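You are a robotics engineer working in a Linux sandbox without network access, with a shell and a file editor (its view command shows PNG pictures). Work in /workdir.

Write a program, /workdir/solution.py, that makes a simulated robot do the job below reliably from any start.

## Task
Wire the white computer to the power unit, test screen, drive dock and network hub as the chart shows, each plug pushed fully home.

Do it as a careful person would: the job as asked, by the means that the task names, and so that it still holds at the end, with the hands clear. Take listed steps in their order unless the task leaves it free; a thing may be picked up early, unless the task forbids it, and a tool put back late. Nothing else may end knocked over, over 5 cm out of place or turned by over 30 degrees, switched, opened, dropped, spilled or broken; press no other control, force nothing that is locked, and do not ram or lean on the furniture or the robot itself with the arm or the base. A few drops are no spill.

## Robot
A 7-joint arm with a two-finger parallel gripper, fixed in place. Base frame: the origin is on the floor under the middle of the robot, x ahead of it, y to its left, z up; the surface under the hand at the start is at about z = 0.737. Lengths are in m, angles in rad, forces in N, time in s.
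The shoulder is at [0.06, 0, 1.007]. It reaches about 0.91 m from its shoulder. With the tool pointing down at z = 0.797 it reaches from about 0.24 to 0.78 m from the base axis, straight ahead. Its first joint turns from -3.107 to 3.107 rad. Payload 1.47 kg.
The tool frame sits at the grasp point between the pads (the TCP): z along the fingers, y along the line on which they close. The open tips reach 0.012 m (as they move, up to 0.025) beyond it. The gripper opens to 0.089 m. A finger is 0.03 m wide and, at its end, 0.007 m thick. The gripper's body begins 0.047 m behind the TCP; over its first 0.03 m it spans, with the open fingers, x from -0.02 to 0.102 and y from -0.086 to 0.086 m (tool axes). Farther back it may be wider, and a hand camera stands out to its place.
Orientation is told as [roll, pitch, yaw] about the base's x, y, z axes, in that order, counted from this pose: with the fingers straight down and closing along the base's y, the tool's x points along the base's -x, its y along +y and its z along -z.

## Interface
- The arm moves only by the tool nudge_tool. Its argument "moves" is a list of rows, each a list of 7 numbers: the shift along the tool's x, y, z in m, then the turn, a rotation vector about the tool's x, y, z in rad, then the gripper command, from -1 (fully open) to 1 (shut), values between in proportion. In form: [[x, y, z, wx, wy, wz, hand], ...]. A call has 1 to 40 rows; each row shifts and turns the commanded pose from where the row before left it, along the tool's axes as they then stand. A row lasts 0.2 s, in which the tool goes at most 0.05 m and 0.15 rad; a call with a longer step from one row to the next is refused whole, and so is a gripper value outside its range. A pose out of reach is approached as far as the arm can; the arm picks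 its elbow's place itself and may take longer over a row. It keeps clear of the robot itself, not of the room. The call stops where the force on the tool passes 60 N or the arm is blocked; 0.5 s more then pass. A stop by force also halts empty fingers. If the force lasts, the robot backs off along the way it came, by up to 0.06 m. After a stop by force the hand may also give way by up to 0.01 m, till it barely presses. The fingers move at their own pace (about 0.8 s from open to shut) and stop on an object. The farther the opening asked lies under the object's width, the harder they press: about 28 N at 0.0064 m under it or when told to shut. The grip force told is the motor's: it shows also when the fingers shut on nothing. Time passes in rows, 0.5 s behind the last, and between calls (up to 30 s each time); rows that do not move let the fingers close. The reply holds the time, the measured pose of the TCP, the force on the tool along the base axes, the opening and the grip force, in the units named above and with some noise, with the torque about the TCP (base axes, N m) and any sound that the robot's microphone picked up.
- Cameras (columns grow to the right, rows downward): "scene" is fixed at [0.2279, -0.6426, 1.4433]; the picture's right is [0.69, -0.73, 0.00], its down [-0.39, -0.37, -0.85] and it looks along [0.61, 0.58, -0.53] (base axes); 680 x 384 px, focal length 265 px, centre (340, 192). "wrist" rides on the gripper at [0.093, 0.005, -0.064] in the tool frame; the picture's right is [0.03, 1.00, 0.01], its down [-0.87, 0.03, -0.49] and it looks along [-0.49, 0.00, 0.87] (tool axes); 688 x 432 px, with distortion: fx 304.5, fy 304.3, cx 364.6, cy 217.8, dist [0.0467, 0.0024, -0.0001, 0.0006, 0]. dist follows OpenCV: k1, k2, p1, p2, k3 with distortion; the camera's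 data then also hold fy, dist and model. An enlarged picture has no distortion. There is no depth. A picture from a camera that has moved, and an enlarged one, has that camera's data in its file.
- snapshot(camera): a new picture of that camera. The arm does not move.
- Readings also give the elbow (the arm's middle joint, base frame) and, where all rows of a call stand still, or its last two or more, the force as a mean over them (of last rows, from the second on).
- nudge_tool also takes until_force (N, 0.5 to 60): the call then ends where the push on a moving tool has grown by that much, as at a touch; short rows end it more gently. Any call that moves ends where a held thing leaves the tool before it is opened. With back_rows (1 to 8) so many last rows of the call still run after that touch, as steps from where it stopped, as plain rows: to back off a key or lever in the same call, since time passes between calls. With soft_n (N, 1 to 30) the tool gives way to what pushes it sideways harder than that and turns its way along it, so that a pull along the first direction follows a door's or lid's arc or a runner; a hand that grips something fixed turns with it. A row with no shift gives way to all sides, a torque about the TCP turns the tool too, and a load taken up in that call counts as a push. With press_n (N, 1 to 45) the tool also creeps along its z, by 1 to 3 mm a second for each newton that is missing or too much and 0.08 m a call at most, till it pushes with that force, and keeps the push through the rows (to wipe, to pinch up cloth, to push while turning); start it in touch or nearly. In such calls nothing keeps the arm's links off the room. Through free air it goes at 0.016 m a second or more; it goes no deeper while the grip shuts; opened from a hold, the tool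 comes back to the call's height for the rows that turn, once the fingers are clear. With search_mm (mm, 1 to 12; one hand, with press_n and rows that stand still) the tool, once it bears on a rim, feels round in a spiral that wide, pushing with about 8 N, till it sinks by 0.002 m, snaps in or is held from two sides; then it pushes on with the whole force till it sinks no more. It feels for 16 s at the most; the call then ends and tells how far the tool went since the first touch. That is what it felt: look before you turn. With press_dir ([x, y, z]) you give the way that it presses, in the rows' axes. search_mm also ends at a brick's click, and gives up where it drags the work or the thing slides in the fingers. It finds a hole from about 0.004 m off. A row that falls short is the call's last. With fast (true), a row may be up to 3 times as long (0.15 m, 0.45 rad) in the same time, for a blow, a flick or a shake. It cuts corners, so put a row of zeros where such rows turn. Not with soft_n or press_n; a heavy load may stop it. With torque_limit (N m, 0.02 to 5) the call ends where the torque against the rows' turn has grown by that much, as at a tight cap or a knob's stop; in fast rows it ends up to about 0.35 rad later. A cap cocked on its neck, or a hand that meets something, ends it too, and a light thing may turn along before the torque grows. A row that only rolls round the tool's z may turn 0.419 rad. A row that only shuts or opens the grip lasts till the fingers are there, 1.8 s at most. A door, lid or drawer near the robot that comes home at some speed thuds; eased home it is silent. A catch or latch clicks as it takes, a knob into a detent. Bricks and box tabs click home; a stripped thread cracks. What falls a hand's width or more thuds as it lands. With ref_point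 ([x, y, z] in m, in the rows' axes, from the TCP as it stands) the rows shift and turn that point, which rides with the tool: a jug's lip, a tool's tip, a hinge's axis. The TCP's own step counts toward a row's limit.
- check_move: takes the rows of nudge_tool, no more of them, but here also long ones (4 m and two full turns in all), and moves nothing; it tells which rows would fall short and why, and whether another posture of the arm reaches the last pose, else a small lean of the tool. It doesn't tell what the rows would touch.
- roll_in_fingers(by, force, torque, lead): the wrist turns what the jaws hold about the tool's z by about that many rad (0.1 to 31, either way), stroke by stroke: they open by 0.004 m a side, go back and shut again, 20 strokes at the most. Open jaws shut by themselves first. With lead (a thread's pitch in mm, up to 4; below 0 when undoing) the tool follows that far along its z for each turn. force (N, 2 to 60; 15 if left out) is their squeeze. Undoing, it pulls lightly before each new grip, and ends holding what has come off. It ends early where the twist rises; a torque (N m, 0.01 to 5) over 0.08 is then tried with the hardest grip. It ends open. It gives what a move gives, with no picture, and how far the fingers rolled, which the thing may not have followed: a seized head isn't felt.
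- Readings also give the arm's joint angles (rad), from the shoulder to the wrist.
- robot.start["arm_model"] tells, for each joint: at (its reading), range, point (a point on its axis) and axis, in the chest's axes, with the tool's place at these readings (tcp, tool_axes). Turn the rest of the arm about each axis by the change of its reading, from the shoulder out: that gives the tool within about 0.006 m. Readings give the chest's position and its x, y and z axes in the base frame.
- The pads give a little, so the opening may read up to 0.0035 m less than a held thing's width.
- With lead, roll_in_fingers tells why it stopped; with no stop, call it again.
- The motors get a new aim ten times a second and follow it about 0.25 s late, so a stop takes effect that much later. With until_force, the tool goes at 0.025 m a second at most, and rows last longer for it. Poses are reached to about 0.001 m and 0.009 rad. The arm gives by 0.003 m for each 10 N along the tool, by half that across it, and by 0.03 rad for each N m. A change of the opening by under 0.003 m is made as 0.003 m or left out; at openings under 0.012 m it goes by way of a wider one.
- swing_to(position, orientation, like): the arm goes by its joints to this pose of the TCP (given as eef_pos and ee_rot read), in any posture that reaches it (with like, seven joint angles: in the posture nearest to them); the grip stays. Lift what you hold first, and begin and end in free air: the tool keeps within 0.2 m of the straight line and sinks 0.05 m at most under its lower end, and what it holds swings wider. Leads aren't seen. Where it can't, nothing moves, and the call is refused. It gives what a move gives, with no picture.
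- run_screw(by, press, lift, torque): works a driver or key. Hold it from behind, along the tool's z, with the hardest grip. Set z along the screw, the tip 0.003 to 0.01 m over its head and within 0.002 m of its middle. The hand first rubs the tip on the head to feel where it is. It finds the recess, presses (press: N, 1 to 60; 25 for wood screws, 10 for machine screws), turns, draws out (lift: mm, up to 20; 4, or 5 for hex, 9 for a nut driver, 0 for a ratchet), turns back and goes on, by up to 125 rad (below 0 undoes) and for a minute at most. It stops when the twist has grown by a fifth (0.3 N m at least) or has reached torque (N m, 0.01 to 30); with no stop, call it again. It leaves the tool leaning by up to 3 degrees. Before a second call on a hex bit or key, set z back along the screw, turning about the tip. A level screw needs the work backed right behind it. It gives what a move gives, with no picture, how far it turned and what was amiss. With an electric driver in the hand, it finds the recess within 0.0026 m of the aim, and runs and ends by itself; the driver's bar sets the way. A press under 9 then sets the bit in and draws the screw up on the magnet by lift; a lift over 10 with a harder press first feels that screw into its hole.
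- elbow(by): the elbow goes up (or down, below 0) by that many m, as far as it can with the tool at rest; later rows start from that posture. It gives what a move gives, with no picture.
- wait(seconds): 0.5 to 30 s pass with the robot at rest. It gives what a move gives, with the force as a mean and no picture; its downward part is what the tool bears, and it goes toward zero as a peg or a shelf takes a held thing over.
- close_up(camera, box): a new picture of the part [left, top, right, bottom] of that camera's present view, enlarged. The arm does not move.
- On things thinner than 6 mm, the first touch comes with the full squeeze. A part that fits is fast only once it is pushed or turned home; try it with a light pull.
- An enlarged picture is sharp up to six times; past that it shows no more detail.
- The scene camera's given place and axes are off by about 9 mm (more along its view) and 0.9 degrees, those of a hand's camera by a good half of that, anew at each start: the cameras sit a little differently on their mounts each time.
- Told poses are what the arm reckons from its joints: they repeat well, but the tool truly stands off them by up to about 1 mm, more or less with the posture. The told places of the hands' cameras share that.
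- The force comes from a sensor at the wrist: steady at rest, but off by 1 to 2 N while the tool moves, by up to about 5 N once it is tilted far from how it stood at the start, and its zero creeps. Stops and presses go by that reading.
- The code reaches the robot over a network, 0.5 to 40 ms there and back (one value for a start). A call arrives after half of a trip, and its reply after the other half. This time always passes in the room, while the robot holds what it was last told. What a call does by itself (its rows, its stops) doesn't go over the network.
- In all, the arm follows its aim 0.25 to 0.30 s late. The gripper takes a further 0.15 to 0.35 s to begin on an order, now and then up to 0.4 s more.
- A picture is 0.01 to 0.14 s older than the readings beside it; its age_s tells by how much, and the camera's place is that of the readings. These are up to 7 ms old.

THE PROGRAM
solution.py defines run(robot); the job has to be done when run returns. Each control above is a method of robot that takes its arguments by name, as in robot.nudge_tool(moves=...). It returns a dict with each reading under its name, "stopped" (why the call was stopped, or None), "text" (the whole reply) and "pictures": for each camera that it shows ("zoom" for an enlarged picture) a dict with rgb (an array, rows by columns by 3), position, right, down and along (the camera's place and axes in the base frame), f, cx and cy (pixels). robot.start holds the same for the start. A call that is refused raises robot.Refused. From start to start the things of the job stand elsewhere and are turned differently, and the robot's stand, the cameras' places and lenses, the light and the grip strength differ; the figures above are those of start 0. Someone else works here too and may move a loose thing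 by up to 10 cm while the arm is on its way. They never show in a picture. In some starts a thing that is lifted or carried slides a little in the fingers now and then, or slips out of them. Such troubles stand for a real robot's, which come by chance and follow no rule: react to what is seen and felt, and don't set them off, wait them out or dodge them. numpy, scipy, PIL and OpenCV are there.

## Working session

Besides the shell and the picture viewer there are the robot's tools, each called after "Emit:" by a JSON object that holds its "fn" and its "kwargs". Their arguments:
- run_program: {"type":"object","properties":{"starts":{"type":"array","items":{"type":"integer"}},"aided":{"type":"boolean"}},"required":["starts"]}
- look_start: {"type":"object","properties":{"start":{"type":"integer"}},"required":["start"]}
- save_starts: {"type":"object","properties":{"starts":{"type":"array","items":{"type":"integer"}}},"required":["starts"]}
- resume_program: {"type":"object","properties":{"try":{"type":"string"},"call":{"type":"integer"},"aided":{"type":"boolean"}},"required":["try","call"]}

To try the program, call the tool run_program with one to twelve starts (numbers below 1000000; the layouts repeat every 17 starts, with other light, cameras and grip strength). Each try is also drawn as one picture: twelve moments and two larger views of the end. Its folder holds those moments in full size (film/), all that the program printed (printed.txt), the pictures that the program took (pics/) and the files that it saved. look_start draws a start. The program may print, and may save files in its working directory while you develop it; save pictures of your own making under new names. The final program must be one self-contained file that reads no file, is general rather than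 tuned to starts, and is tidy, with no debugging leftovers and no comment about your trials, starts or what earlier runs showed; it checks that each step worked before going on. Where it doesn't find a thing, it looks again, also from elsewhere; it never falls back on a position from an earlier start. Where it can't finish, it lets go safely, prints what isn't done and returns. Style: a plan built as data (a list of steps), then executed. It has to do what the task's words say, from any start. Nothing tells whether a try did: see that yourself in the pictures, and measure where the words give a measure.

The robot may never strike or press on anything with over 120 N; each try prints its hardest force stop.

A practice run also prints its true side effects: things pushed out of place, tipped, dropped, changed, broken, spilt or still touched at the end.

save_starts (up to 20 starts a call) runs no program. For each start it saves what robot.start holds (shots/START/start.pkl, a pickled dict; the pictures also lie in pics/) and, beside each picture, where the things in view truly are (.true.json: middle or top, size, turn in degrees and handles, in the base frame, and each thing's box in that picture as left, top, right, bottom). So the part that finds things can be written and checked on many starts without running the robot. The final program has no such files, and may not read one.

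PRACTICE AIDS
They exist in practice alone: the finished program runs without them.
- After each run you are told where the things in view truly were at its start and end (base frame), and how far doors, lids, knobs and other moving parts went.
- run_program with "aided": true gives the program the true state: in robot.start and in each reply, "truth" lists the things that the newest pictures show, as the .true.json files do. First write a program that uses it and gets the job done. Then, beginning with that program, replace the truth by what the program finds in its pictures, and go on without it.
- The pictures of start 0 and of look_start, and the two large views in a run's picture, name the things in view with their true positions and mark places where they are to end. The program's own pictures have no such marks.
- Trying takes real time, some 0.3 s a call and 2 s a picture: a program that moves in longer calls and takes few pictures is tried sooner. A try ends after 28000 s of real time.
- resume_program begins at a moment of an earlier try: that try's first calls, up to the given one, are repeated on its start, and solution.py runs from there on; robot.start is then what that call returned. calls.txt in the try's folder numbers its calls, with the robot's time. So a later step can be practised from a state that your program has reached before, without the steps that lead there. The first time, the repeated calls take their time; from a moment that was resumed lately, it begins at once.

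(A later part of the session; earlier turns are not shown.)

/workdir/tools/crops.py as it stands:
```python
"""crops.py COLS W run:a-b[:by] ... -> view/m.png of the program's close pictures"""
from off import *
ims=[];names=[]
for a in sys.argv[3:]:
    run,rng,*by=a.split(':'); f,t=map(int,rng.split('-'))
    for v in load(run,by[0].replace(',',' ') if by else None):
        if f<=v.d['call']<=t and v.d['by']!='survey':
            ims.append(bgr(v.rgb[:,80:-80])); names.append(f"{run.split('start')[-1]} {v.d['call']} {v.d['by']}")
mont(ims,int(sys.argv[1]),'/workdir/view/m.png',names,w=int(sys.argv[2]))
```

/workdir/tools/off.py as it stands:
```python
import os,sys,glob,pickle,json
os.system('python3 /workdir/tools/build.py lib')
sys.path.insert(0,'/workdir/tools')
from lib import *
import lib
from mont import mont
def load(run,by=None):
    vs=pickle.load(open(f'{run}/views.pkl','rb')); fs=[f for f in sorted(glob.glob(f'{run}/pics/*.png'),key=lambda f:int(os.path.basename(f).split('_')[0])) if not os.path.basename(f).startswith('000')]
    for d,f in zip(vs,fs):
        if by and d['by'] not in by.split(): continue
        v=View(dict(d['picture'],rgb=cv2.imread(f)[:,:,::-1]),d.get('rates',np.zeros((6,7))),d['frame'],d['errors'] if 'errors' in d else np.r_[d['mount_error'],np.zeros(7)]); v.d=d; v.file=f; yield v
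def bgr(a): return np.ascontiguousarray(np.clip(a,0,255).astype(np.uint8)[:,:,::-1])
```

Emit:
{"fn": "run_program", "kwargs": {"starts": [2,3,5,9,12,14,15,16], "aided": true}}

```text
start 2: the program ran to its end; ended at 637 s after 439 calls; force stops 0; side effects: none; picture: runs/020_start2/film.png
truly, at the start (base frame, m): black lead middle [0.404, 0.33, 0.739]; black plug middle [0.485, 0.158, 0.741], turned -133.0 degrees; yellow lead middle [0.384, 0.195, 0.739]; yellow plug middle [0.447, 0.377, 0.748], turned -29.0 degrees; yellow plug middle [0.363, 0.0, 0.742], turned 178.0 degrees; white lead middle [0.458, 0.501, 0.738]; white plug middle [0.545, 0.605, 0.741], turned -70.0 degrees; white plug middle [0.478, 0.352, 0.741], turned -142.0 degrees; blue lead middle [0.533, 0.152, 0.738]; blue plug middle [0.554, 0.307, 0.74], turned 2.0 degrees; blue plug middle [0.458, 0.023, 0.74], turned 131.0 degrees; contact cleaner can middle [0.757, -0.088, 0.823], turned -151.0 degrees
truly, at the end (base frame, m): black lead middle [0.514, 0.456, 0.751]; black plug middle [0.604, 0.572, 0.771], turned -91.0 degrees; black plug middle [0.597, 0.344, 0.771], turned -92.0 degrees; yellow lead middle [0.498, 0.062, 0.758]; yellow plug middle [0.593, 0.16, 0.771], turned -91.0 degrees; yellow plug middle [0.586, -0.053, 0.771], turned -92.0 degrees; white lead middle [0.518, 0.391, 0.759]; white plug middle [0.6, 0.452, 0.771], turned -92.0 degrees; white plug middle [0.595, 0.3, 0.771], turned -93.0 degrees; blue lead middle [0.51, 0.149, 0.759]; blue plug middle [0.592, 0.206, 0.771], turned -92.0 degrees; blue plug middle [0.588, 0.07, 0.771], turned -92.0 degrees
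All eight plugs are home.

start 3: the program ran to its end; ended at 809 s after 576 calls; force stops 0; side effects: none; picture: runs/020_start3/film.png
truly, at the start (base frame, m): black lead middle [0.551, 0.27, 0.739]; black plug middle [0.465, 0.441, 0.742], turned 52.0 degrees; black plug middle [0.552, 0.08, 0.742], turned 164.0 degrees; yellow lead middle [0.5, 0.178, 0.739]; yellow plug middle [0.464, 0.363, 0.742], turned 30.0 degrees; yellow plug middle [0.438, 0.007, 0.742], turned 141.0 degrees; white lead middle [0.515, 0.428, 0.74]; white plug middle [0.496, 0.59, 0.741], turned 13.0 degrees; white plug middle [0.535, 0.265, 0.742], turned -172.0 degrees; blue lead middle [0.605, 0.14, 0.739]; blue plug middle [0.587, 0.299, 0.741], turned 10.0 degrees; blue plug middle [0.604, -0.018, 0.741], turned 176.0 degrees; cream top shell middle [0.483, -0.365, 0.741], turned -116.0 degrees; blue circuit board middle [0.661, -0.307, 0.756], turned -117.0 degrees; rib rest middle [0.66, -0.31, 0.741], turned -117.0 degrees
truly, at the end (base frame, m): black lead middle [0.556, 0.447, 0.752]; black plug middle [0.647, 0.559, 0.772], turned -92.0 degrees; black plug middle [0.635, 0.331, 0.772], turned -93.0 degrees; yellow lead middle [0.53, 0.053, 0.758]; yellow plug middle [0.627, 0.147, 0.772], turned -93.0 degrees; yellow plug middle [0.616, -0.065, 0.772], turned -94.0 degrees; white lead middle [0.559, 0.38, 0.757]; white plug middle [0.64, 0.439, 0.771], turned -93.0 degrees; white plug middle [0.633, 0.287, 0.772], turned -93.0 degrees; blue lead middle [0.543, 0.136, 0.759]; blue plug middle [0.628, 0.194, 0.772], turned -93.0 degrees; blue plug middle [0.62, 0.058, 0.771], turned -93.0 degrees
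All eight plugs are home.

start 5: the program ran to its end; ended at 562 s after 388 calls; force stops 0; side effects: none; picture: runs/020_start5/film.png
truly, at the start (base frame, m): black lead middle [0.382, 0.349, 0.742]; black plug middle [0.391, 0.152, 0.745], turned -170.0 degrees; yellow lead middle [0.54, 0.23, 0.744]; yellow plug middle [0.54, 0.424, 0.746], turned -7.0 degrees; yellow plug middle [0.528, 0.038, 0.746], turned 163.0 degrees; white lead middle [0.494, 0.374, 0.742]; white plug middle [0.495, 0.537, 0.745], turned 8.0 degrees; white plug middle [0.46, 0.215, 0.745], turned 164.0 degrees; blue lead middle [0.577, 0.112, 0.742]; blue plug middle [0.546, 0.268, 0.744], turned 9.0 degrees; blue plug middle [0.62, -0.042, 0.744], turned -163.0 degrees
truly, at the end (base frame, m): black lead middle [0.469, 0.497, 0.759]; black plug middle [0.539, 0.619, 0.775], turned -80.0 degrees; black plug middle [0.578, 0.394, 0.775], turned -81.0 degrees; yellow lead middle [0.537, 0.098, 0.761]; yellow plug middle [0.611, 0.213, 0.775], turned -80.0 degrees; yellow plug middle [0.647, 0.003, 0.775], turned -81.0 degrees; white lead middle [0.492, 0.416, 0.758]; white plug middle [0.559, 0.501, 0.775], turned -80.0 degrees; white plug middle [0.585, 0.351, 0.775], turned -80.0 degrees; blue lead middle [0.532, 0.184, 0.763]; blue plug middle [0.601, 0.258, 0.775], turned -80.0 degrees; blue plug middle [0.624, 0.124, 0.775], turned -80.0 degrees
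All eight plugs are home.

start 9: the program ran to its end; ended at 701 s after 491 calls; force stops 0; side effects: none; picture: runs/020_start9/film.png
truly, at the start (base frame, m): black lead middle [0.464, 0.204, 0.747]; black plug middle [0.506, 0.393, 0.748], turned -23.0 degrees; black plug middle [0.471, 0.006, 0.748], turned -175.0 degrees; yellow lead middle [0.451, 0.016, 0.745]; yellow plug middle [0.514, 0.197, 0.749], turned -4.0 degrees; yellow plug middle [0.412, -0.176, 0.749], turned 176.0 degrees; white lead middle [0.567, 0.234, 0.745]; white plug middle [0.561, 0.396, 0.748], turned 2.0 degrees; white plug middle [0.542, 0.081, 0.748], turned 154.0 degrees; blue lead middle [0.583, -0.002, 0.745]; blue plug middle [0.647, 0.136, 0.747], turned -7.0 degrees; blue plug middle [0.477, -0.108, 0.747], turned 135.0 degrees
truly, at the end (base frame, m): black lead middle [0.603, 0.328, 0.761]; black plug middle [0.717, 0.413, 0.778], turned -104.0 degrees; black plug middle [0.662, 0.192, 0.779], turned -105.0 degrees; yellow lead middle [0.509, -0.059, 0.763]; yellow plug middle [0.62, 0.012, 0.779], turned -104.0 degrees; yellow plug middle [0.568, -0.194, 0.778], turned -105.0 degrees; white lead middle [0.591, 0.249, 0.768]; white plug middle [0.688, 0.296, 0.778], turned -103.0 degrees; white plug middle [0.651, 0.149, 0.778], turned -104.0 degrees; blue lead middle [0.541, 0.025, 0.765]; blue plug middle [0.629, 0.058, 0.779], turned -104.0 degrees; blue plug middle [0.596, -0.074, 0.778], turned -104.0 degrees
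All eight plugs are home.

start 12: the program ran to its end; ended at 520 s after 373 calls; force stops 0; side effects: none; picture: runs/020_start12/film.png
truly, at the start (base frame, m): black lead middle [0.387, 0.296, 0.74]; black plug middle [0.402, 0.489, 0.743], turned -17.0 degrees; black plug middle [0.396, 0.097, 0.743], turned 179.0 degrees; yellow lead middle [0.392, 0.232, 0.744]; yellow plug middle [0.41, 0.419, 0.744], turned -19.0 degrees; yellow plug middle [0.438, 0.044, 0.744], turned -161.0 degrees; white lead middle [0.503, 0.306, 0.74]; white plug middle [0.511, 0.47, 0.743], turned -4.0 degrees; white plug middle [0.512, 0.144, 0.743], turned -160.0 degrees; blue lead middle [0.48, 0.125, 0.74]; blue plug middle [0.456, 0.282, 0.742], turned 9.0 degrees; blue plug middle [0.5, -0.033, 0.742], turned -176.0 degrees
truly, at the end (base frame, m): black lead middle [0.517, 0.419, 0.758]; black plug middle [0.615, 0.521, 0.773], turned -93.0 degrees; black plug middle [0.599, 0.294, 0.774], turned -95.0 degrees; yellow lead middle [0.493, 0.016, 0.761]; yellow plug middle [0.591, 0.109, 0.774], turned -93.0 degrees; yellow plug middle [0.577, -0.103, 0.773], turned -94.0 degrees; white lead middle [0.523, 0.338, 0.757]; white plug middle [0.607, 0.401, 0.773], turned -94.0 degrees; white plug middle [0.597, 0.249, 0.773], turned -94.0 degrees; blue lead middle [0.507, 0.099, 0.762]; blue plug middle [0.592, 0.156, 0.773], turned -94.0 degrees; blue plug middle [0.583, 0.02, 0.773], turned -94.0 degrees
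All eight plugs are home.

start 14: the program ran to its end; ended at 126 s after 87 calls; force stops 0; side effects: none; picture: runs/020_start14/film.png
truly, at the start (base frame, m): black lead middle [0.253, 0.385, 0.749]; black plug middle [0.182, 0.569, 0.752], turned 13.0 degrees; black plug middle [0.269, 0.194, 0.752], turned 176.0 degrees; yellow lead middle [0.455, 0.206, 0.75]; yellow plug middle [0.348, 0.368, 0.752], turned 41.0 degrees; yellow plug middle [0.494, 0.024, 0.752], turned 171.0 degrees; white lead middle [0.361, 0.4, 0.749]; white plug middle [0.358, 0.562, 0.751], turned 7.0 degrees; white plug middle [0.317, 0.247, 0.751], turned 161.0 degrees; blue lead middle [0.439, 0.279, 0.748]; blue plug middle [0.428, 0.435, 0.751], turned 15.0 degrees; blue plug middle [0.433, 0.126, 0.751], turned -174.0 degrees; wiring chart middle [0.741, 0.477, 0.884], turned -78.0 degrees
truly, at the end (base frame, m): black lead middle [0.253, 0.385, 0.749]; black plug middle [0.182, 0.569, 0.752], turned 13.0 degrees; black plug middle [0.269, 0.194, 0.752], turned 176.0 degrees; yellow lead middle [0.455, 0.206, 0.75]; yellow plug middle [0.348, 0.368, 0.752], turned 41.0 degrees; yellow plug middle [0.494, 0.024, 0.752], turned 171.0 degrees; white lead middle [0.361, 0.4, 0.749]; white plug middle [0.358, 0.562, 0.751], turned 7.0 degrees; white plug middle [0.317, 0.247, 0.751], turned 161.0 degrees; blue lead middle [0.439, 0.279, 0.748]; blue plug middle [0.428, 0.435, 0.751], turned 15.0 degrees; blue plug middle [0.433, 0.126, 0.751], turned -174.0 degrees
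Not done: locate the sockets; read the chart; plug in the black power lead; plug in the white video lead; plug in the blue USB lead; plug in the yellow network lead; check that every plug is home

start 15: the program ran to its end; ended at 836 s after 588 calls; force stops 0; side effects: none; picture: runs/020_start15/film.png
truly, at the start (base frame, m): black lead middle [0.497, 0.227, 0.747]; black plug middle [0.529, 0.415, 0.75], turned -29.0 degrees; black plug middle [0.507, 0.03, 0.75], turned 177.0 degrees; yellow lead middle [0.429, 0.0, 0.747]; yellow plug middle [0.466, 0.189, 0.75], turned -18.0 degrees; yellow plug middle [0.457, -0.188, 0.75], turned -147.0 degrees; white lead middle [0.584, 0.136, 0.747]; white plug middle [0.566, 0.299, 0.749], turned 15.0 degrees; white plug middle [0.594, -0.028, 0.749], turned -176.0 degrees; blue lead middle [0.56, -0.026, 0.747]; blue plug middle [0.563, 0.134, 0.749], turned -1.0 degrees; blue plug middle [0.557, -0.185, 0.749], turned 179.0 degrees
truly, at the end (base frame, m): black lead middle [0.556, 0.348, 0.763]; black plug middle [0.646, 0.456, 0.78], turned -90.0 degrees; black plug middle [0.646, 0.228, 0.78], turned -91.0 degrees; yellow lead middle [0.556, -0.055, 0.766]; yellow plug middle [0.647, 0.044, 0.78], turned -90.0 degrees; yellow plug middle [0.647, -0.169, 0.78], turned -90.0 degrees; white lead middle [0.565, 0.265, 0.762]; white plug middle [0.645, 0.335, 0.78], turned -89.0 degrees; white plug middle [0.645, 0.184, 0.779], turned -90.0 degrees; blue lead middle [0.564, 0.028, 0.768]; blue plug middle [0.645, 0.089, 0.78], turned -90.0 degrees; blue plug middle [0.645, -0.046, 0.779], turned -90.0 degrees
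All eight plugs are home.

start 16: the program ran to its end; ended at 549 s after 393 calls; force stops 0; side effects: none; picture: runs/020_start16/film.png
truly, at the start (base frame, m): black lead middle [0.418, 0.364, 0.74]; black plug middle [0.28, 0.494, 0.741], turned 59.0 degrees; black plug middle [0.439, 0.194, 0.742], turned 156.0 degrees; yellow lead middle [0.455, 0.198, 0.739]; yellow plug middle [0.501, 0.374, 0.742], turned -16.0 degrees; yellow plug middle [0.437, 0.006, 0.742], turned 175.0 degrees; white lead middle [0.506, 0.392, 0.738]; white plug middle [0.48, 0.554, 0.741], turned 12.0 degrees; white plug middle [0.505, 0.23, 0.741], turned 173.0 degrees; blue lead middle [0.575, 0.141, 0.738]; blue plug middle [0.556, 0.299, 0.74], turned 5.0 degrees; blue plug middle [0.602, -0.016, 0.74], turned -169.0 degrees; cream top shell middle [0.621, -0.176, 0.74], turned -133.0 degrees
truly, at the end (base frame, m): black lead middle [0.42, 0.5, 0.758]; black plug middle [0.479, 0.629, 0.771], turned -75.0 degrees; black plug middle [0.538, 0.408, 0.771], turned -75.0 degrees; yellow lead middle [0.526, 0.118, 0.758]; yellow plug middle [0.587, 0.231, 0.771], turned -75.0 degrees; yellow plug middle [0.642, 0.025, 0.771], turned -75.0 degrees; white lead middle [0.449, 0.426, 0.758]; white plug middle [0.51, 0.513, 0.772], turned -75.0 degrees; white plug middle [0.549, 0.366, 0.771], turned -75.0 degrees; blue lead middle [0.511, 0.194, 0.758]; blue plug middle [0.573, 0.275, 0.771], turned -75.0 degrees; blue plug middle [0.608, 0.144, 0.771], turned -75.0 degrees
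All eight plugs are home.
```

```bash
cd /workdir && sed -i 's/out.append(f"OK({t.split.*$/out.append("ok" if peak<26 and n<15 else f"ok({peak:.0f}N\/{n})"); peak=n=0/; s/and .mv hover. not in t/and "mv hover" not in t and "STOP None" not in t/' tools/summ.py && python3 tools/summ.py runs/020_* | cut -c1-700; tools/lg runs/020_start14 0 30 xxx | cut -c1-150
```

```text
020_start12: ok; @76 high ; ok; @118 high ; ok; ok; ok; ok; ok; ok
020_start14: @23 refused; @29 !!ockets SETBACK ockets the row of units was not found; @52 refused; @58 !!ockets SETBACK ockets the row of units was not found; @81 refused; @87 !!ockets SETBACK ockets the row of units was not found
020_start15: ok; @75 STOP close_on:row 9: force; @75 !!black the fingers met something on their way down; @89 STOP close_on:row 10: force; @89 !!black the fingers met something on their way down; @110 slide bla [-.18 .02 -1.54] [.03 .02] [1.25 .03]; ok; ok; @198 high -.15; @202 !!white the fingers did not close on the right thing; @216 high ; @220 !!white the fingers did not close on the right thing; @246 slide whi [-.08 -.06 -1.21] [-.06 .03] [. .03]; @257 high ; @278 rim; @288 rim; @296 rim; @306 rim; @314 rim; @323 rim; @331 rim; @332 !!white the plug did not go in 16N/35; @367 rim; @376 rim; @386 rim; ok(17N/25); ok; @452 high ; ok; ok; ok
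020_start16: ok; ok; @109 no grasp; ok; ok; @191 no grasp; @195 no grasp; @205 slide blu [-.06 -.34 -1.65] [-.04 .02] [1.5 .03]; @217 high ; ok; ok; ok; ok; @387 refused
020_start2: ok; ok; @111 rider; @112 drag yel 5 [-.146 .067] [-.03 -.06]; ok; @166 no grasp; @176 slide whi [-.13 .1 -.26] [ .02 -.04] [-.5 .03]; @187 high ; @194 STOP carry:row 2: the held thing left the tool; the command; @194 !!white the lead was caught or lost on the way; ok; ok; @282 covered; @283 drag blu 3 [-.106 .005] [-.05 -.05]; @293 refused; ok; ok; ok
020_start3: ok; ok; @121 high ; ok; @160 high ; ok; @198 no grasp; @202 covered; @216 slide blu [-.03 -.26 -1.59] [-.08 .05] [. .7]; @227 no grasp; @231 covered; @243 slide blu [-.04 -.25 -1.65] [-.06 .03] [-.5 .03]; ok; @293 covered; @294 drag blu 4 [-.121 -.002] [-.04 -.06]; @333 rim; @342 rim; @352 rim; @360 rim; @370 rim; @379 rim; @387 rim; @388 !!blue the plug did not go in 16N/36; @423 rim; @432 rim; @440 rim; @448 rim; ok(16N/27); ok; ok
020_start5: ok; ok; ok; @150 rider; @151 drag yel 4 [-.068 .061] [-.03 -.06]; ok; @206 no grasp; ok; @249 high ; ok; ok; ok
020_start9: ok; @76 high ; @80 !!black the fingers did not close on the right thing; @94 high ; @98 !!black the fingers did not close on the right thing; @120 slide bla [-.16 -. -1.45] [.03 .01] [1. .03]; @131 high ; ok; @170 high ; @190 rim; ok(21N/17); ok; ok; @297 covered; @298 drag blu 3 [-.098 .003] [-.06 -.04]; @301 !!blue the fingers did not close on the right thing; @315 covered; @316 drag blu 3 [-.099 .003] [-.06 -.04]; @319 !!blue the fingers did not close on the right thing; @333 covered; @334 drag blu 2 [-.092 .011] [-.05 -.05]; @352 high ; ok; ok; ok
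1 mv unwind [.3959 .3578 .3298 -5.4646 -.002 .002] err [-.1 .1 .2] F [. .2 .] w .0889 q [.8 . . 1.7 . 1.4 -.] 
3 mv swing [.4002 .1999 .4201 .1028 .647 .0016] err [.2 -.1 .1] F [1.1 -.8 -.4] w .0296 q [.6 -.7 . 2.3 -.4 1. .7] 
4 row .5879 [.4981 .3729 .] .24
6 mv swing [-.2704 .0001 .3602 -.0049 .85 .0013] err [-.4 .1 .2] F [1.2 -1.6 -.4] w .0296 q [1.4 -.8 .1 2.5 -.8 1.1 1.5] 
7 row .7422 [-.0026 -.0184 .] .0
8 coarse None .4522
10 mv swing [.4197 -.0502 .4205 -.0998 .651 .0024] err [-.3 -.2 .5] F [1. -.6 -.6] w .0296 q [-.1 -.9 -. 2.5 . .9 -.1] 
11 row .5348 [.4654 .3749 .] .52
13 mv swing [-.27 .0001 .3595 -.0007 .848 -.002] err [-. .1 -.5] F [.7 -2. .] w .0296 q [1.2 -1.2 .1 2.8 -.6 1. .9] 
14 row .765 [.0174 -.0287 .] -.26
15 coarse None .5053
17 mv swing [.3 .3499 .4197 .5024 .651 .0024] err [. -.1 -.3] F [1.2 -1.2 .1] w .0296 q [1.1 -.6 . 2.3 -.4 1. .8] 
18 row .6243 [.497 .3567 .] .22
20 mv swing [-.2699 -.0004 .3603 .0011 .85 .0013] err [.1 -.4 .3] F [1.2 -1.5 -.3] w .0296 q [1.4 -.8 .1 2.6 -.8 1.2 1.5] 
21 row .7486 [.0022 -.0016 .] .02
22 coarse None .4654
23 REFUSED swing_to it found no way there; nothing moved
23 swing refused
24 mv swing [.35 -.2507 .4194 -.4962 .651 .0032] err [. -.7 -.6] F [.7 -.3 -.8] w .0296 q [1.1 -1.6 -.5 2.3 -1.3 1.9 .7] 
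25 row .4789 [.4452 -.4753 .] .22
27 mv swing [-.27 .0004 .36 .0041 .848 -.0013] err [-. .4 .] F [1.3 -1.5 -.4] w .0296 q [-1.6 .4 -.1 1.4 .8 1.7 -1.9] 
28 row .4863 [.0102 .0008 .] -.02
29 coarse None .0469
29 SETBACK ockets the row of units was not found
30 mv unwind [-.2809 -.0067 .3598 -1.9191 .85 -.0013] err [-.8 -.3 -.2] F [-1.1 1.3 -1.7] w .0296 q [-2.3 -.4 1. 2.3 . .3 .4] 
```

```bash
cd /workdir && tools/py tools/crops.py 4 380 runs/020_start14:7-8 runs/020_start15:198-200 runs/020_start15:262-272 runs/020_start15:358-362 runs/020_start3:320-327  runs/020_start3:410-417; tools/lg runs/020_start15 250 395 " mv \|rim" | grep -v "^[0-9]* push.*\] \[-\?[0-9]\?\.[0-9]* " | cut -c1-90 | head -30;  tools/lg runs/020_start3 310 462 " mv \|push\|rim" | cut -c1-90
```

```text
252 loose [(1.14, ([-.135, -.033, -1.178]))]
256 inspect [-.1357 -.0294 .0056 -1.1641 .0009 -.] .6096 .0 TRUE[-.2 -.5 2.1] 1 87
256 inspect [-.1361 -.0296 .0068 -1.1448 -.0598 .0527] .8663 .0 TRUE[-.2 -.1 .8] -0 87
256 inspect [-.1369 -.0299 .01 -1.1429 -.0652 .6574] .9438 -.0002 TRUE[-.1 .7 -2.4] -0 87
256 inspect [-.1361 -.0296 .0068 -1.1448 -.0593 .0508] .8663 .0 TRUE[-.2 -.1 .8] -0 87
256 inspect [-.1361 -.0296 .0068 -1.1447 -.0607 .0498] .871 .0 TRUE[-.2 -.1 .8] -0 87
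256 inspect [-.1361 -.0296 .0068 -1.1447 -.06 .0498] .8663 .0 TRUE[-.2 -.1 .8] -0 87
257 *high 
259 hover [.0002 -.0001 -. .0003 -.0003 .0017] 1.0
262 regard [-.3 .2 .] [-.0022 .0009 .0001] .837 TRUE[.4 .6 .8] -0 87
270 regard [.1 -.1 .] [-.0018 .0007 .0002] .7065 TRUE[.7 .3 -.] 0 90
280 regard [-.1 -. .] [-.0017 .0007 .0002] .7174 TRUE[.5 -.1 .6] 0 90
290 regard [-.6 .1 -.] [-.0021 .0006 .0002] .7935 TRUE[.8 -.8 .4] 0 88
298 regard [.3 -.2 -.] [-.0034 .0007 .0002] .8152 TRUE[.4 -.4 -.1] -0 88
308 regard [.3 .2 .] [-.0022 .0006 .0001] .7826 TRUE[.2 -.8 .9] 1 89
316 regard [-.2 .1 .] [-.0016 .0007 .0002] .7174 TRUE[.8 -.8 .2] -0 91
325 regard [-. -. .] [-.0018 .0007 .0001] .7609 TRUE[.5 -.4 1.] -0 91
332 SETBACK white video lead the plug did not go in
341 loose [(1.14, ([-.139, -.035, -1.178]))]
345 inspect [-.1391 -.03 .0055 -1.229 .0006 .] .5455 .0003 TRUE[. -1.3 6.1] -1 90
345 inspect [-.1407 -.0306 .0108 -1.2305 .0037 .0368] .9947 .0 TRUE[-. .4 .8] -0 90
348 hover [.0002 -.0001 -. .0001 . .] 1.0
351 regard [. .5 .] [-.0014 .0007 .] .8261 TRUE[-.2 -.4 -.2] 0 90
359 regard [-.5 -.1 .] [-.0032 .0006 .0002] .7717 TRUE[.5 -.8 .2] 0 90
369 regard [.4 .3 .] [-.002 .0006 .0001] .7609 TRUE[.1 -.9 -.] 0 91
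378 regard [-.2 -.2 .] [-.0025 .0006 .0002] .75 TRUE[.9 -.4 .8] -0 90
388 regard [. .3 -.] [-.0007 .0007 .] .6413 TRUE[.7 -.1 .3] 0 93
311 inspect [-.1459 -.01 .005 .9855 .0019 -.] .597 .0003 TRUE[.2 -1.5 5.3] -1 94
311 inspect [-.1449 -.0106 .009 .9691 .0663 -.0589] .9848 .0001 TRUE[.1 -.3 1.3] -0 94
314 hover [.0005 -.0004 . -.0017 -. .0001] 1.0
317 regard [-. -.3 .] [.0012 .0007 .] .9703 TRUE[.1 .2 1.3] -0 94
325 regard [.1 .2 .] [.0024 .0006 -.0001] 1.0 TRUE[-. -.6 .6] -0 90
335 regard [-.3 -.1 .] [-.0007 .0006 -.] 1.0 TRUE[.1 -.6 1.2] 0 90
344 regard [-.1 -.3 .] [-.0014 .0007 .] 1.0 TRUE[-.2 . .9] 0 90
354 regard [.1 -.3 .] [-.0035 .0007 .0001] .98 TRUE[-.2 -.7 .5] -0 91
362 regard [-.1 -.1 .] [-.0043 .0006 -.] .96 TRUE[.1 -.4 .4] -1 92
372 regard [.1 -.3 .] [-.0048 .0006 .0001] .96 TRUE[-.3 .1 .8] -0 91
381 regard [-. -.2 .] [-.0046 .0007 .] .96 TRUE[. -.1 .4] -1 90
388 SETBACK blue USB lead the plug did not go in
398 loose [(1.21, ([-.145, -.01 , 1.047]))]
402 inspect [-.1462 -.0108 .005 .9676 .0021 -.] .6 .0003 TRUE[1. -1.2 5.3] -1 94
402 inspect [-.1451 -.0115 .0093 .9519 .0686 -.0553] .9849 .0 TRUE[.9 . 1.1] -0 94
405 hover [.0007 -.0003 . -.0036 -.0002 .0006] 1.0
408 regard [-.1 -.2 .] [.0031 .0003 .] 1.0 TRUE[. .3 1.] 1 94
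416 regard [.4 . .] [.0033 .0004 -.0001] 1.0 TRUE[-.1 -.6 .3] 1 89
425 regard [-.2 -.2 .] [.0006 .0005 -.] 1.0 TRUE[-.4 -.1 .3] -0 90
434 regard [-.2 -.1 .] [.0013 .0004 -.] 1.0 TRUE[-.6 -. -.] 0 88
442 regard [.3 -.1 .] [-.0001 .0004 -.] 1.0 TRUE[.1 -.6 .] -0 88
450 regard [-.3 -.5 .] [-.0015 .0004 .0001] 1.0 TRUE[-.2 .1 -.2] 0 88
```

View /workdir/view/m.png

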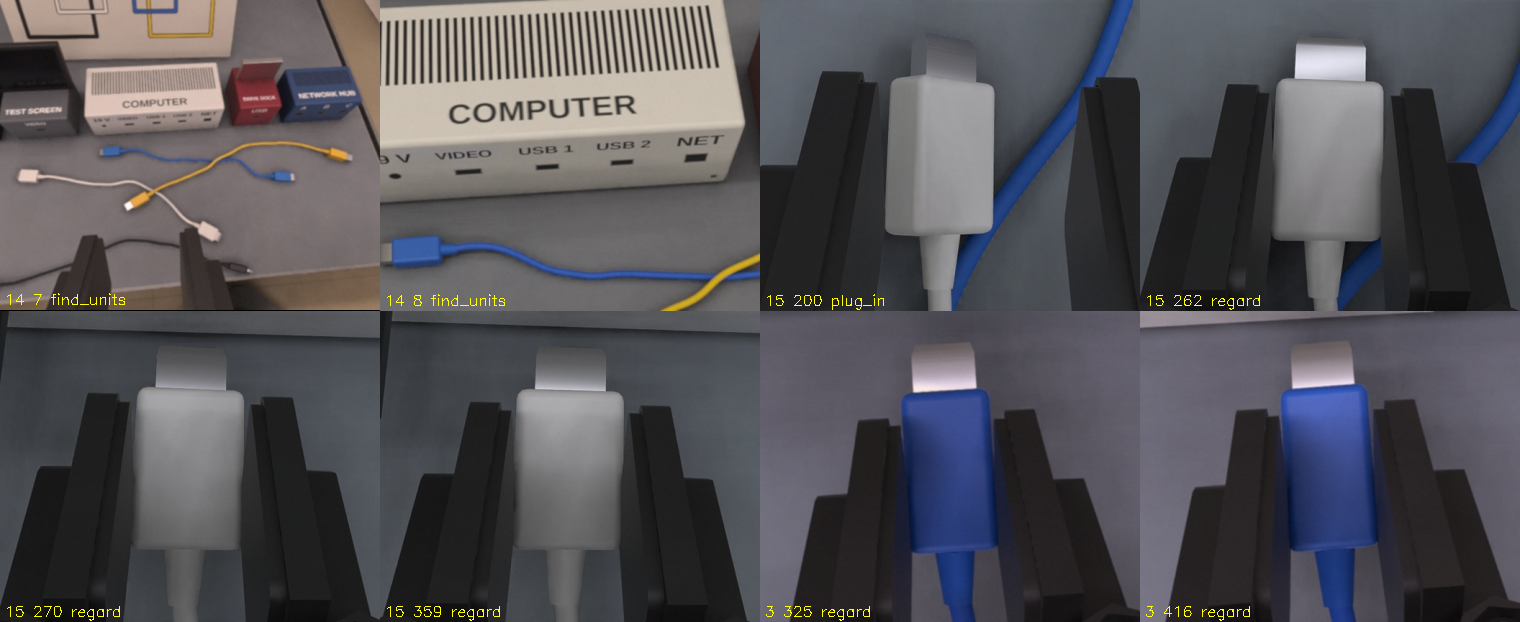

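```bash
cd /workdir && P() { tools/lg $1 $2 $3 | grep "push\|rim" | sed -E 's/ push//; s/\] \[[^]]*\]( snap)?$/]\1/' | tr '\n' ' ' | sed 's/\*rim/\n/g'; echo; }; P runs/020_start15 270 300; P runs/020_start15 378 400;  P runs/020_start3 325 352; P runs/020_start3 442 462; grep -h "mv grip" runs/020_start9/log.txt runs/020_start15/log.txt runs/020_start3/log.txt | grep -E "^\[(80|98|301|319|202|220|261|316|350|407) " | sed -E 's/^\[([0-9]+).* w ([0-9.]+).*/\1:\2/' | tr '\n' ' '
```

```text
272 [-6.9 .6 -.5] [-.6 -.1 -.7] 273 [-6.3 .4 -.3] [-4. -.7 .9] 274 [-6.2 .4 -.2] [-6.9 -.7 2.2] 275 [-6.2 .3 -.2] [-10.6 -1.3 2.8] 276 [-6. .2 .] [-11.7 -.6 1.2] 277 [-6. .4 .] [-16.1 -1.3 2.7] 278 
 282 [-7.1 .5 -.4] [-. -.3 -.9] 283 [-5.9 -. -.4] [-2.7 -1.2 .5] 284 [-6. -.2 -.6] [-6.4 -1.4 2.] 285 [-5.9 -.3 -.5] [-8.8 -1. 1.7] 286 [-5.7 -.3 -.3] [-12.3 -1.6 2.1] 287 [-5.7 -.2 -.3] [-14.5 -1.1 1.6] 288 
 292 [-8.7 .4 -.1] [-2.7 .1 .5] 293 [-8.8 .6 -.6] [-6.6 -.7 1.2] 294 [-8.8 .8 -1.2] [-8.8 -.4 .7] 295 [-8.8 1.3 -1.7] [-13.1 -.4 2.2] 296 
 300 [-8.8 -.6 -.2] [-3.3 -. .3] 
380 [-8.2 -.5 -.2] [-2.8 -.4 1.1] 381 [-6.3 -. .5] [-3.3 -.5 .3] 382 [-6.5 -.1 .3] [-6.9 -.4 2.2] 383 [-6.3 -.1 .5] [-9.5 -.7 1.3] 384 [-6.2 -.1 .6] [-12.7 -.4 2.3] 385 [-6.1 -.1 .8] [-15.6 -.8 1.2] 386 
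 390 [-8.1 .2 -.9] [-1.5 .8 -1.2] 391 [-6. 1.2 -1.] [-3.1 1.7 -1.6] 392 [-6. 1.3 -.9] [-8. .6 1.] 393 [-6. 1.3 -1.] [-11. -.5 2.2] 394 [-4.5 1.5 -1.2] [-12.7 -.6 1.7] 395 [-3.8 1.3 -1.1] [-13.1 -.6 1.] 396 [-3.7 1.3 -1.] [-16.6 -1.2 2.5] 397 [.2 1.7 -.3] [-15.8 -.5 .9] snap 
327 [-7.1 .2 .4] [-1.9 -.1 1.7] 328 [-6.6 .2 .5] [-3.8 .4 2.3] 329 [-6.1 .7 .5] [-5.3 .3 1.8] 330 [-5.7 .8 .6] [-8.6 -.6 1.8] 331 [-5.8 1.2 .5] [-10.4 -.3 .6] 332 [-5.7 1. .6] [-14.3 -.3 1.1] 333 
 337 [-8.8 -.5 -.9] [-4.4 -.8 .2] 338 [-7. .3 -1.1] [-3.5 .2 -.5] 339 [-6.1 .7 -1.] [-7.3 .2 1.4] 340 [-6.2 .8 -1.2] [-10.9 -.9 2.6] 341 [-6. .9 -1.] [-13.6 -.5 1.3] 342 
 346 [-7.4 .1 1.4] [-2.8 .3 2.2] 347 [-7. .5 1.6] [-4.2 .1 1.8] 348 [-6.5 1. 1.9] [-7.1 -.1 1.7] 349 [-6.3 .6 1.9] [-9.6 -.1 1.5] 350 [-6.2 .6 2.1] [-12.8 -.9 1.4] 351 [-6.3 .6 2.] [-16.3 -1. 1.1] 352 
 
444 [-8.3 .1 -.2] [-3.5 -.1 .2] 445 [-8.5 .6 -1.] [-7. -.3 1.1] 446 [-8.4 .6 -.8] [-10.5 -.4 .4] 447 [-8.5 .7 -1.1] [-15.3 -.7 2.3] 448 
 452 [-8.5 .3 -.3] [-4.6 -.3 1.9] 453 [-6.5 -.4 .4] [-3.5 -.1 .6] 454 [-6.1 -.7 .6] [-6.2 -.6 1.] 455 [-5. -.7 .7] [-8.6 -1.1 1.8] 456 [-4.1 -.5 .6] [-10.7 -.4 .9] 457 [-1.6 -.7 .4] [-9.3 .3 -.9] 458 [-.2 -.7 .2] [-9.1 -.3 -1.2] snap 459 [.2 -.8 .3] [-13.7 -.3 .7] 460 [.2 -.9 .3] [-15.7 -1. -.1] 
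80:0.0136 98:0.0133 301:0.0024 319:0.0024 202:0.0141 220:0.0235 261:0.0216 350:0.0211 316:0.0176 407:0.0176 
```

```bash
cd /workdir && tools/lg runs/020_start15 71 75 "mv hover" | cut -c1-130; tools/lg runs/020_start2 186 194 "mv hover" | cut -c1-130; tools/py tools/crops.py 4 380 runs/020_start15:69-74 runs/020_start2:186-193 runs/020_start15:195-197
```

```text
71 inspect [-.1792 .018 .006 -1.5319 -.0003 .] .7807 -.0 TRUE[.4 .7 .6] -0 90
71 inspect [-.1792 .0178 .0079 -1.5328 -.0164 .0001] .8075 -.0006 TRUE[.1 .6 -1.3] -0 90
71 inspect [-.1792 .0178 .0079 -1.5329 -.0164 .0001] .8075 -.0006 TRUE[.2 .6 -1.3] -0 90
71 inspect [-.174 .0192 .0227 -1.54 -.0048 -.] .4652 -.0004 TRUE[1.3 -4.6 -16.1] 0 90
71 inspect [-.174 .0192 .0227 -1.5397 -.0065 -.] .4628 -.0004 TRUE[1.3 -4.6 -16.1] 0 90
73 mv reach [-.1794 .0363 .066 -1.5332 1.0448 .0051] err [.5 .6 -.5] F [-.1 .3 -.3] w .018 q [.9 .7 -.2 1.7 -.6 1.5 2.6] 
74 hover [.0002 -.0007 -. -.0042 .0001 -.0001] 1.0
75 mv close_on [-.1794 .0353 .0294 -1.5349 1.0527 .] err [.3 .3 2.9] F [-.3 -.2 .2] w .018 q [.9 .8 -.2 1.7 -.6 1.5 2.6] STOP stop
75 SETBACK black power lead the fingers met something on their way down
186 inspect [-.1177 .0638 .0055 -.2853 -.0005 -.] .8367 .0001 TRUE[1.1 -.5 .9] -0 90
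186 inspect [-.1177 .0638 .0055 -.2854 -.0034 -.0044] .8367 .0001 TRUE[1.1 -.5 .9] -0 90
186 inspect [-.1154 .0632 .0047 -.2853 -.004 1.5666] .7303 .0035 TRUE[-1.3 -.6 1.7] -0 90
186 inspect [-.1177 .0638 .0055 -.2854 -.0033 -.0023] .8367 .0001 TRUE[1.1 -.5 .9] -0 90
186 inspect [-.1177 .0638 .0055 -.2855 -.0039 -.0014] .8367 .0001 TRUE[1.1 -.5 .9] -0 90
186 inspect [-.1146 .0702 .0291 -.2907 -.0332 .5249] .3854 -.0003 TRUE[-. -7.5 -22.7] 0 90
187 *high 
188 mv reach [-.1344 .0685 .0721 -.2911 .8021 .002] err [-.5 -. -1.] F [-.8 -. .1] w .0261 q [.9 .4 -. 2.2 -1.3 .8 2.3] 
189 hover [.0001 .0002 . .0017 -.0001 .0001] .8602
190 mv close_on [-.1344 .0679 .0335 -.2821 .8018 .0011] err [-.6 -.9 .3] F [-.9 -.1 .5] w .0261 q [.9 .5 -. 2.2 -1.4 .7 2.4] 
191 mv grip [-.1344 .068 .0335 -.2821 .8018 .0011] err [-.6 -.8 .3] F [-1. -.1 .6] w .0216 q [.9 .5 -. 2.2 -1.4 .7 2.4] 
192 regard [-1.1 -1.3 .] [-.0092 .0005 .0002] .6458 TRUE[.5 -.5 .9] -3 90
193 mv carry [-.1345 .0675 .0435 -.282 .8016 .0011] err [-.6 -1.1 .3] F [-1.1 -.1 .2] w .0216 q [.9 .5 -. 2.2 -1.4 .7 2.4] 
194 mv carry [-.1343 .0675 .0642 -.2819 .8013 .0013] err [-.4 -1. -20.8] F [-.8 .1 .6] w .0 q [.9 .4 -. 2.2 -1.4 .7 2.3] STOP stop
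194 SETBACK white video lead the lead was caught or lost on the way
```

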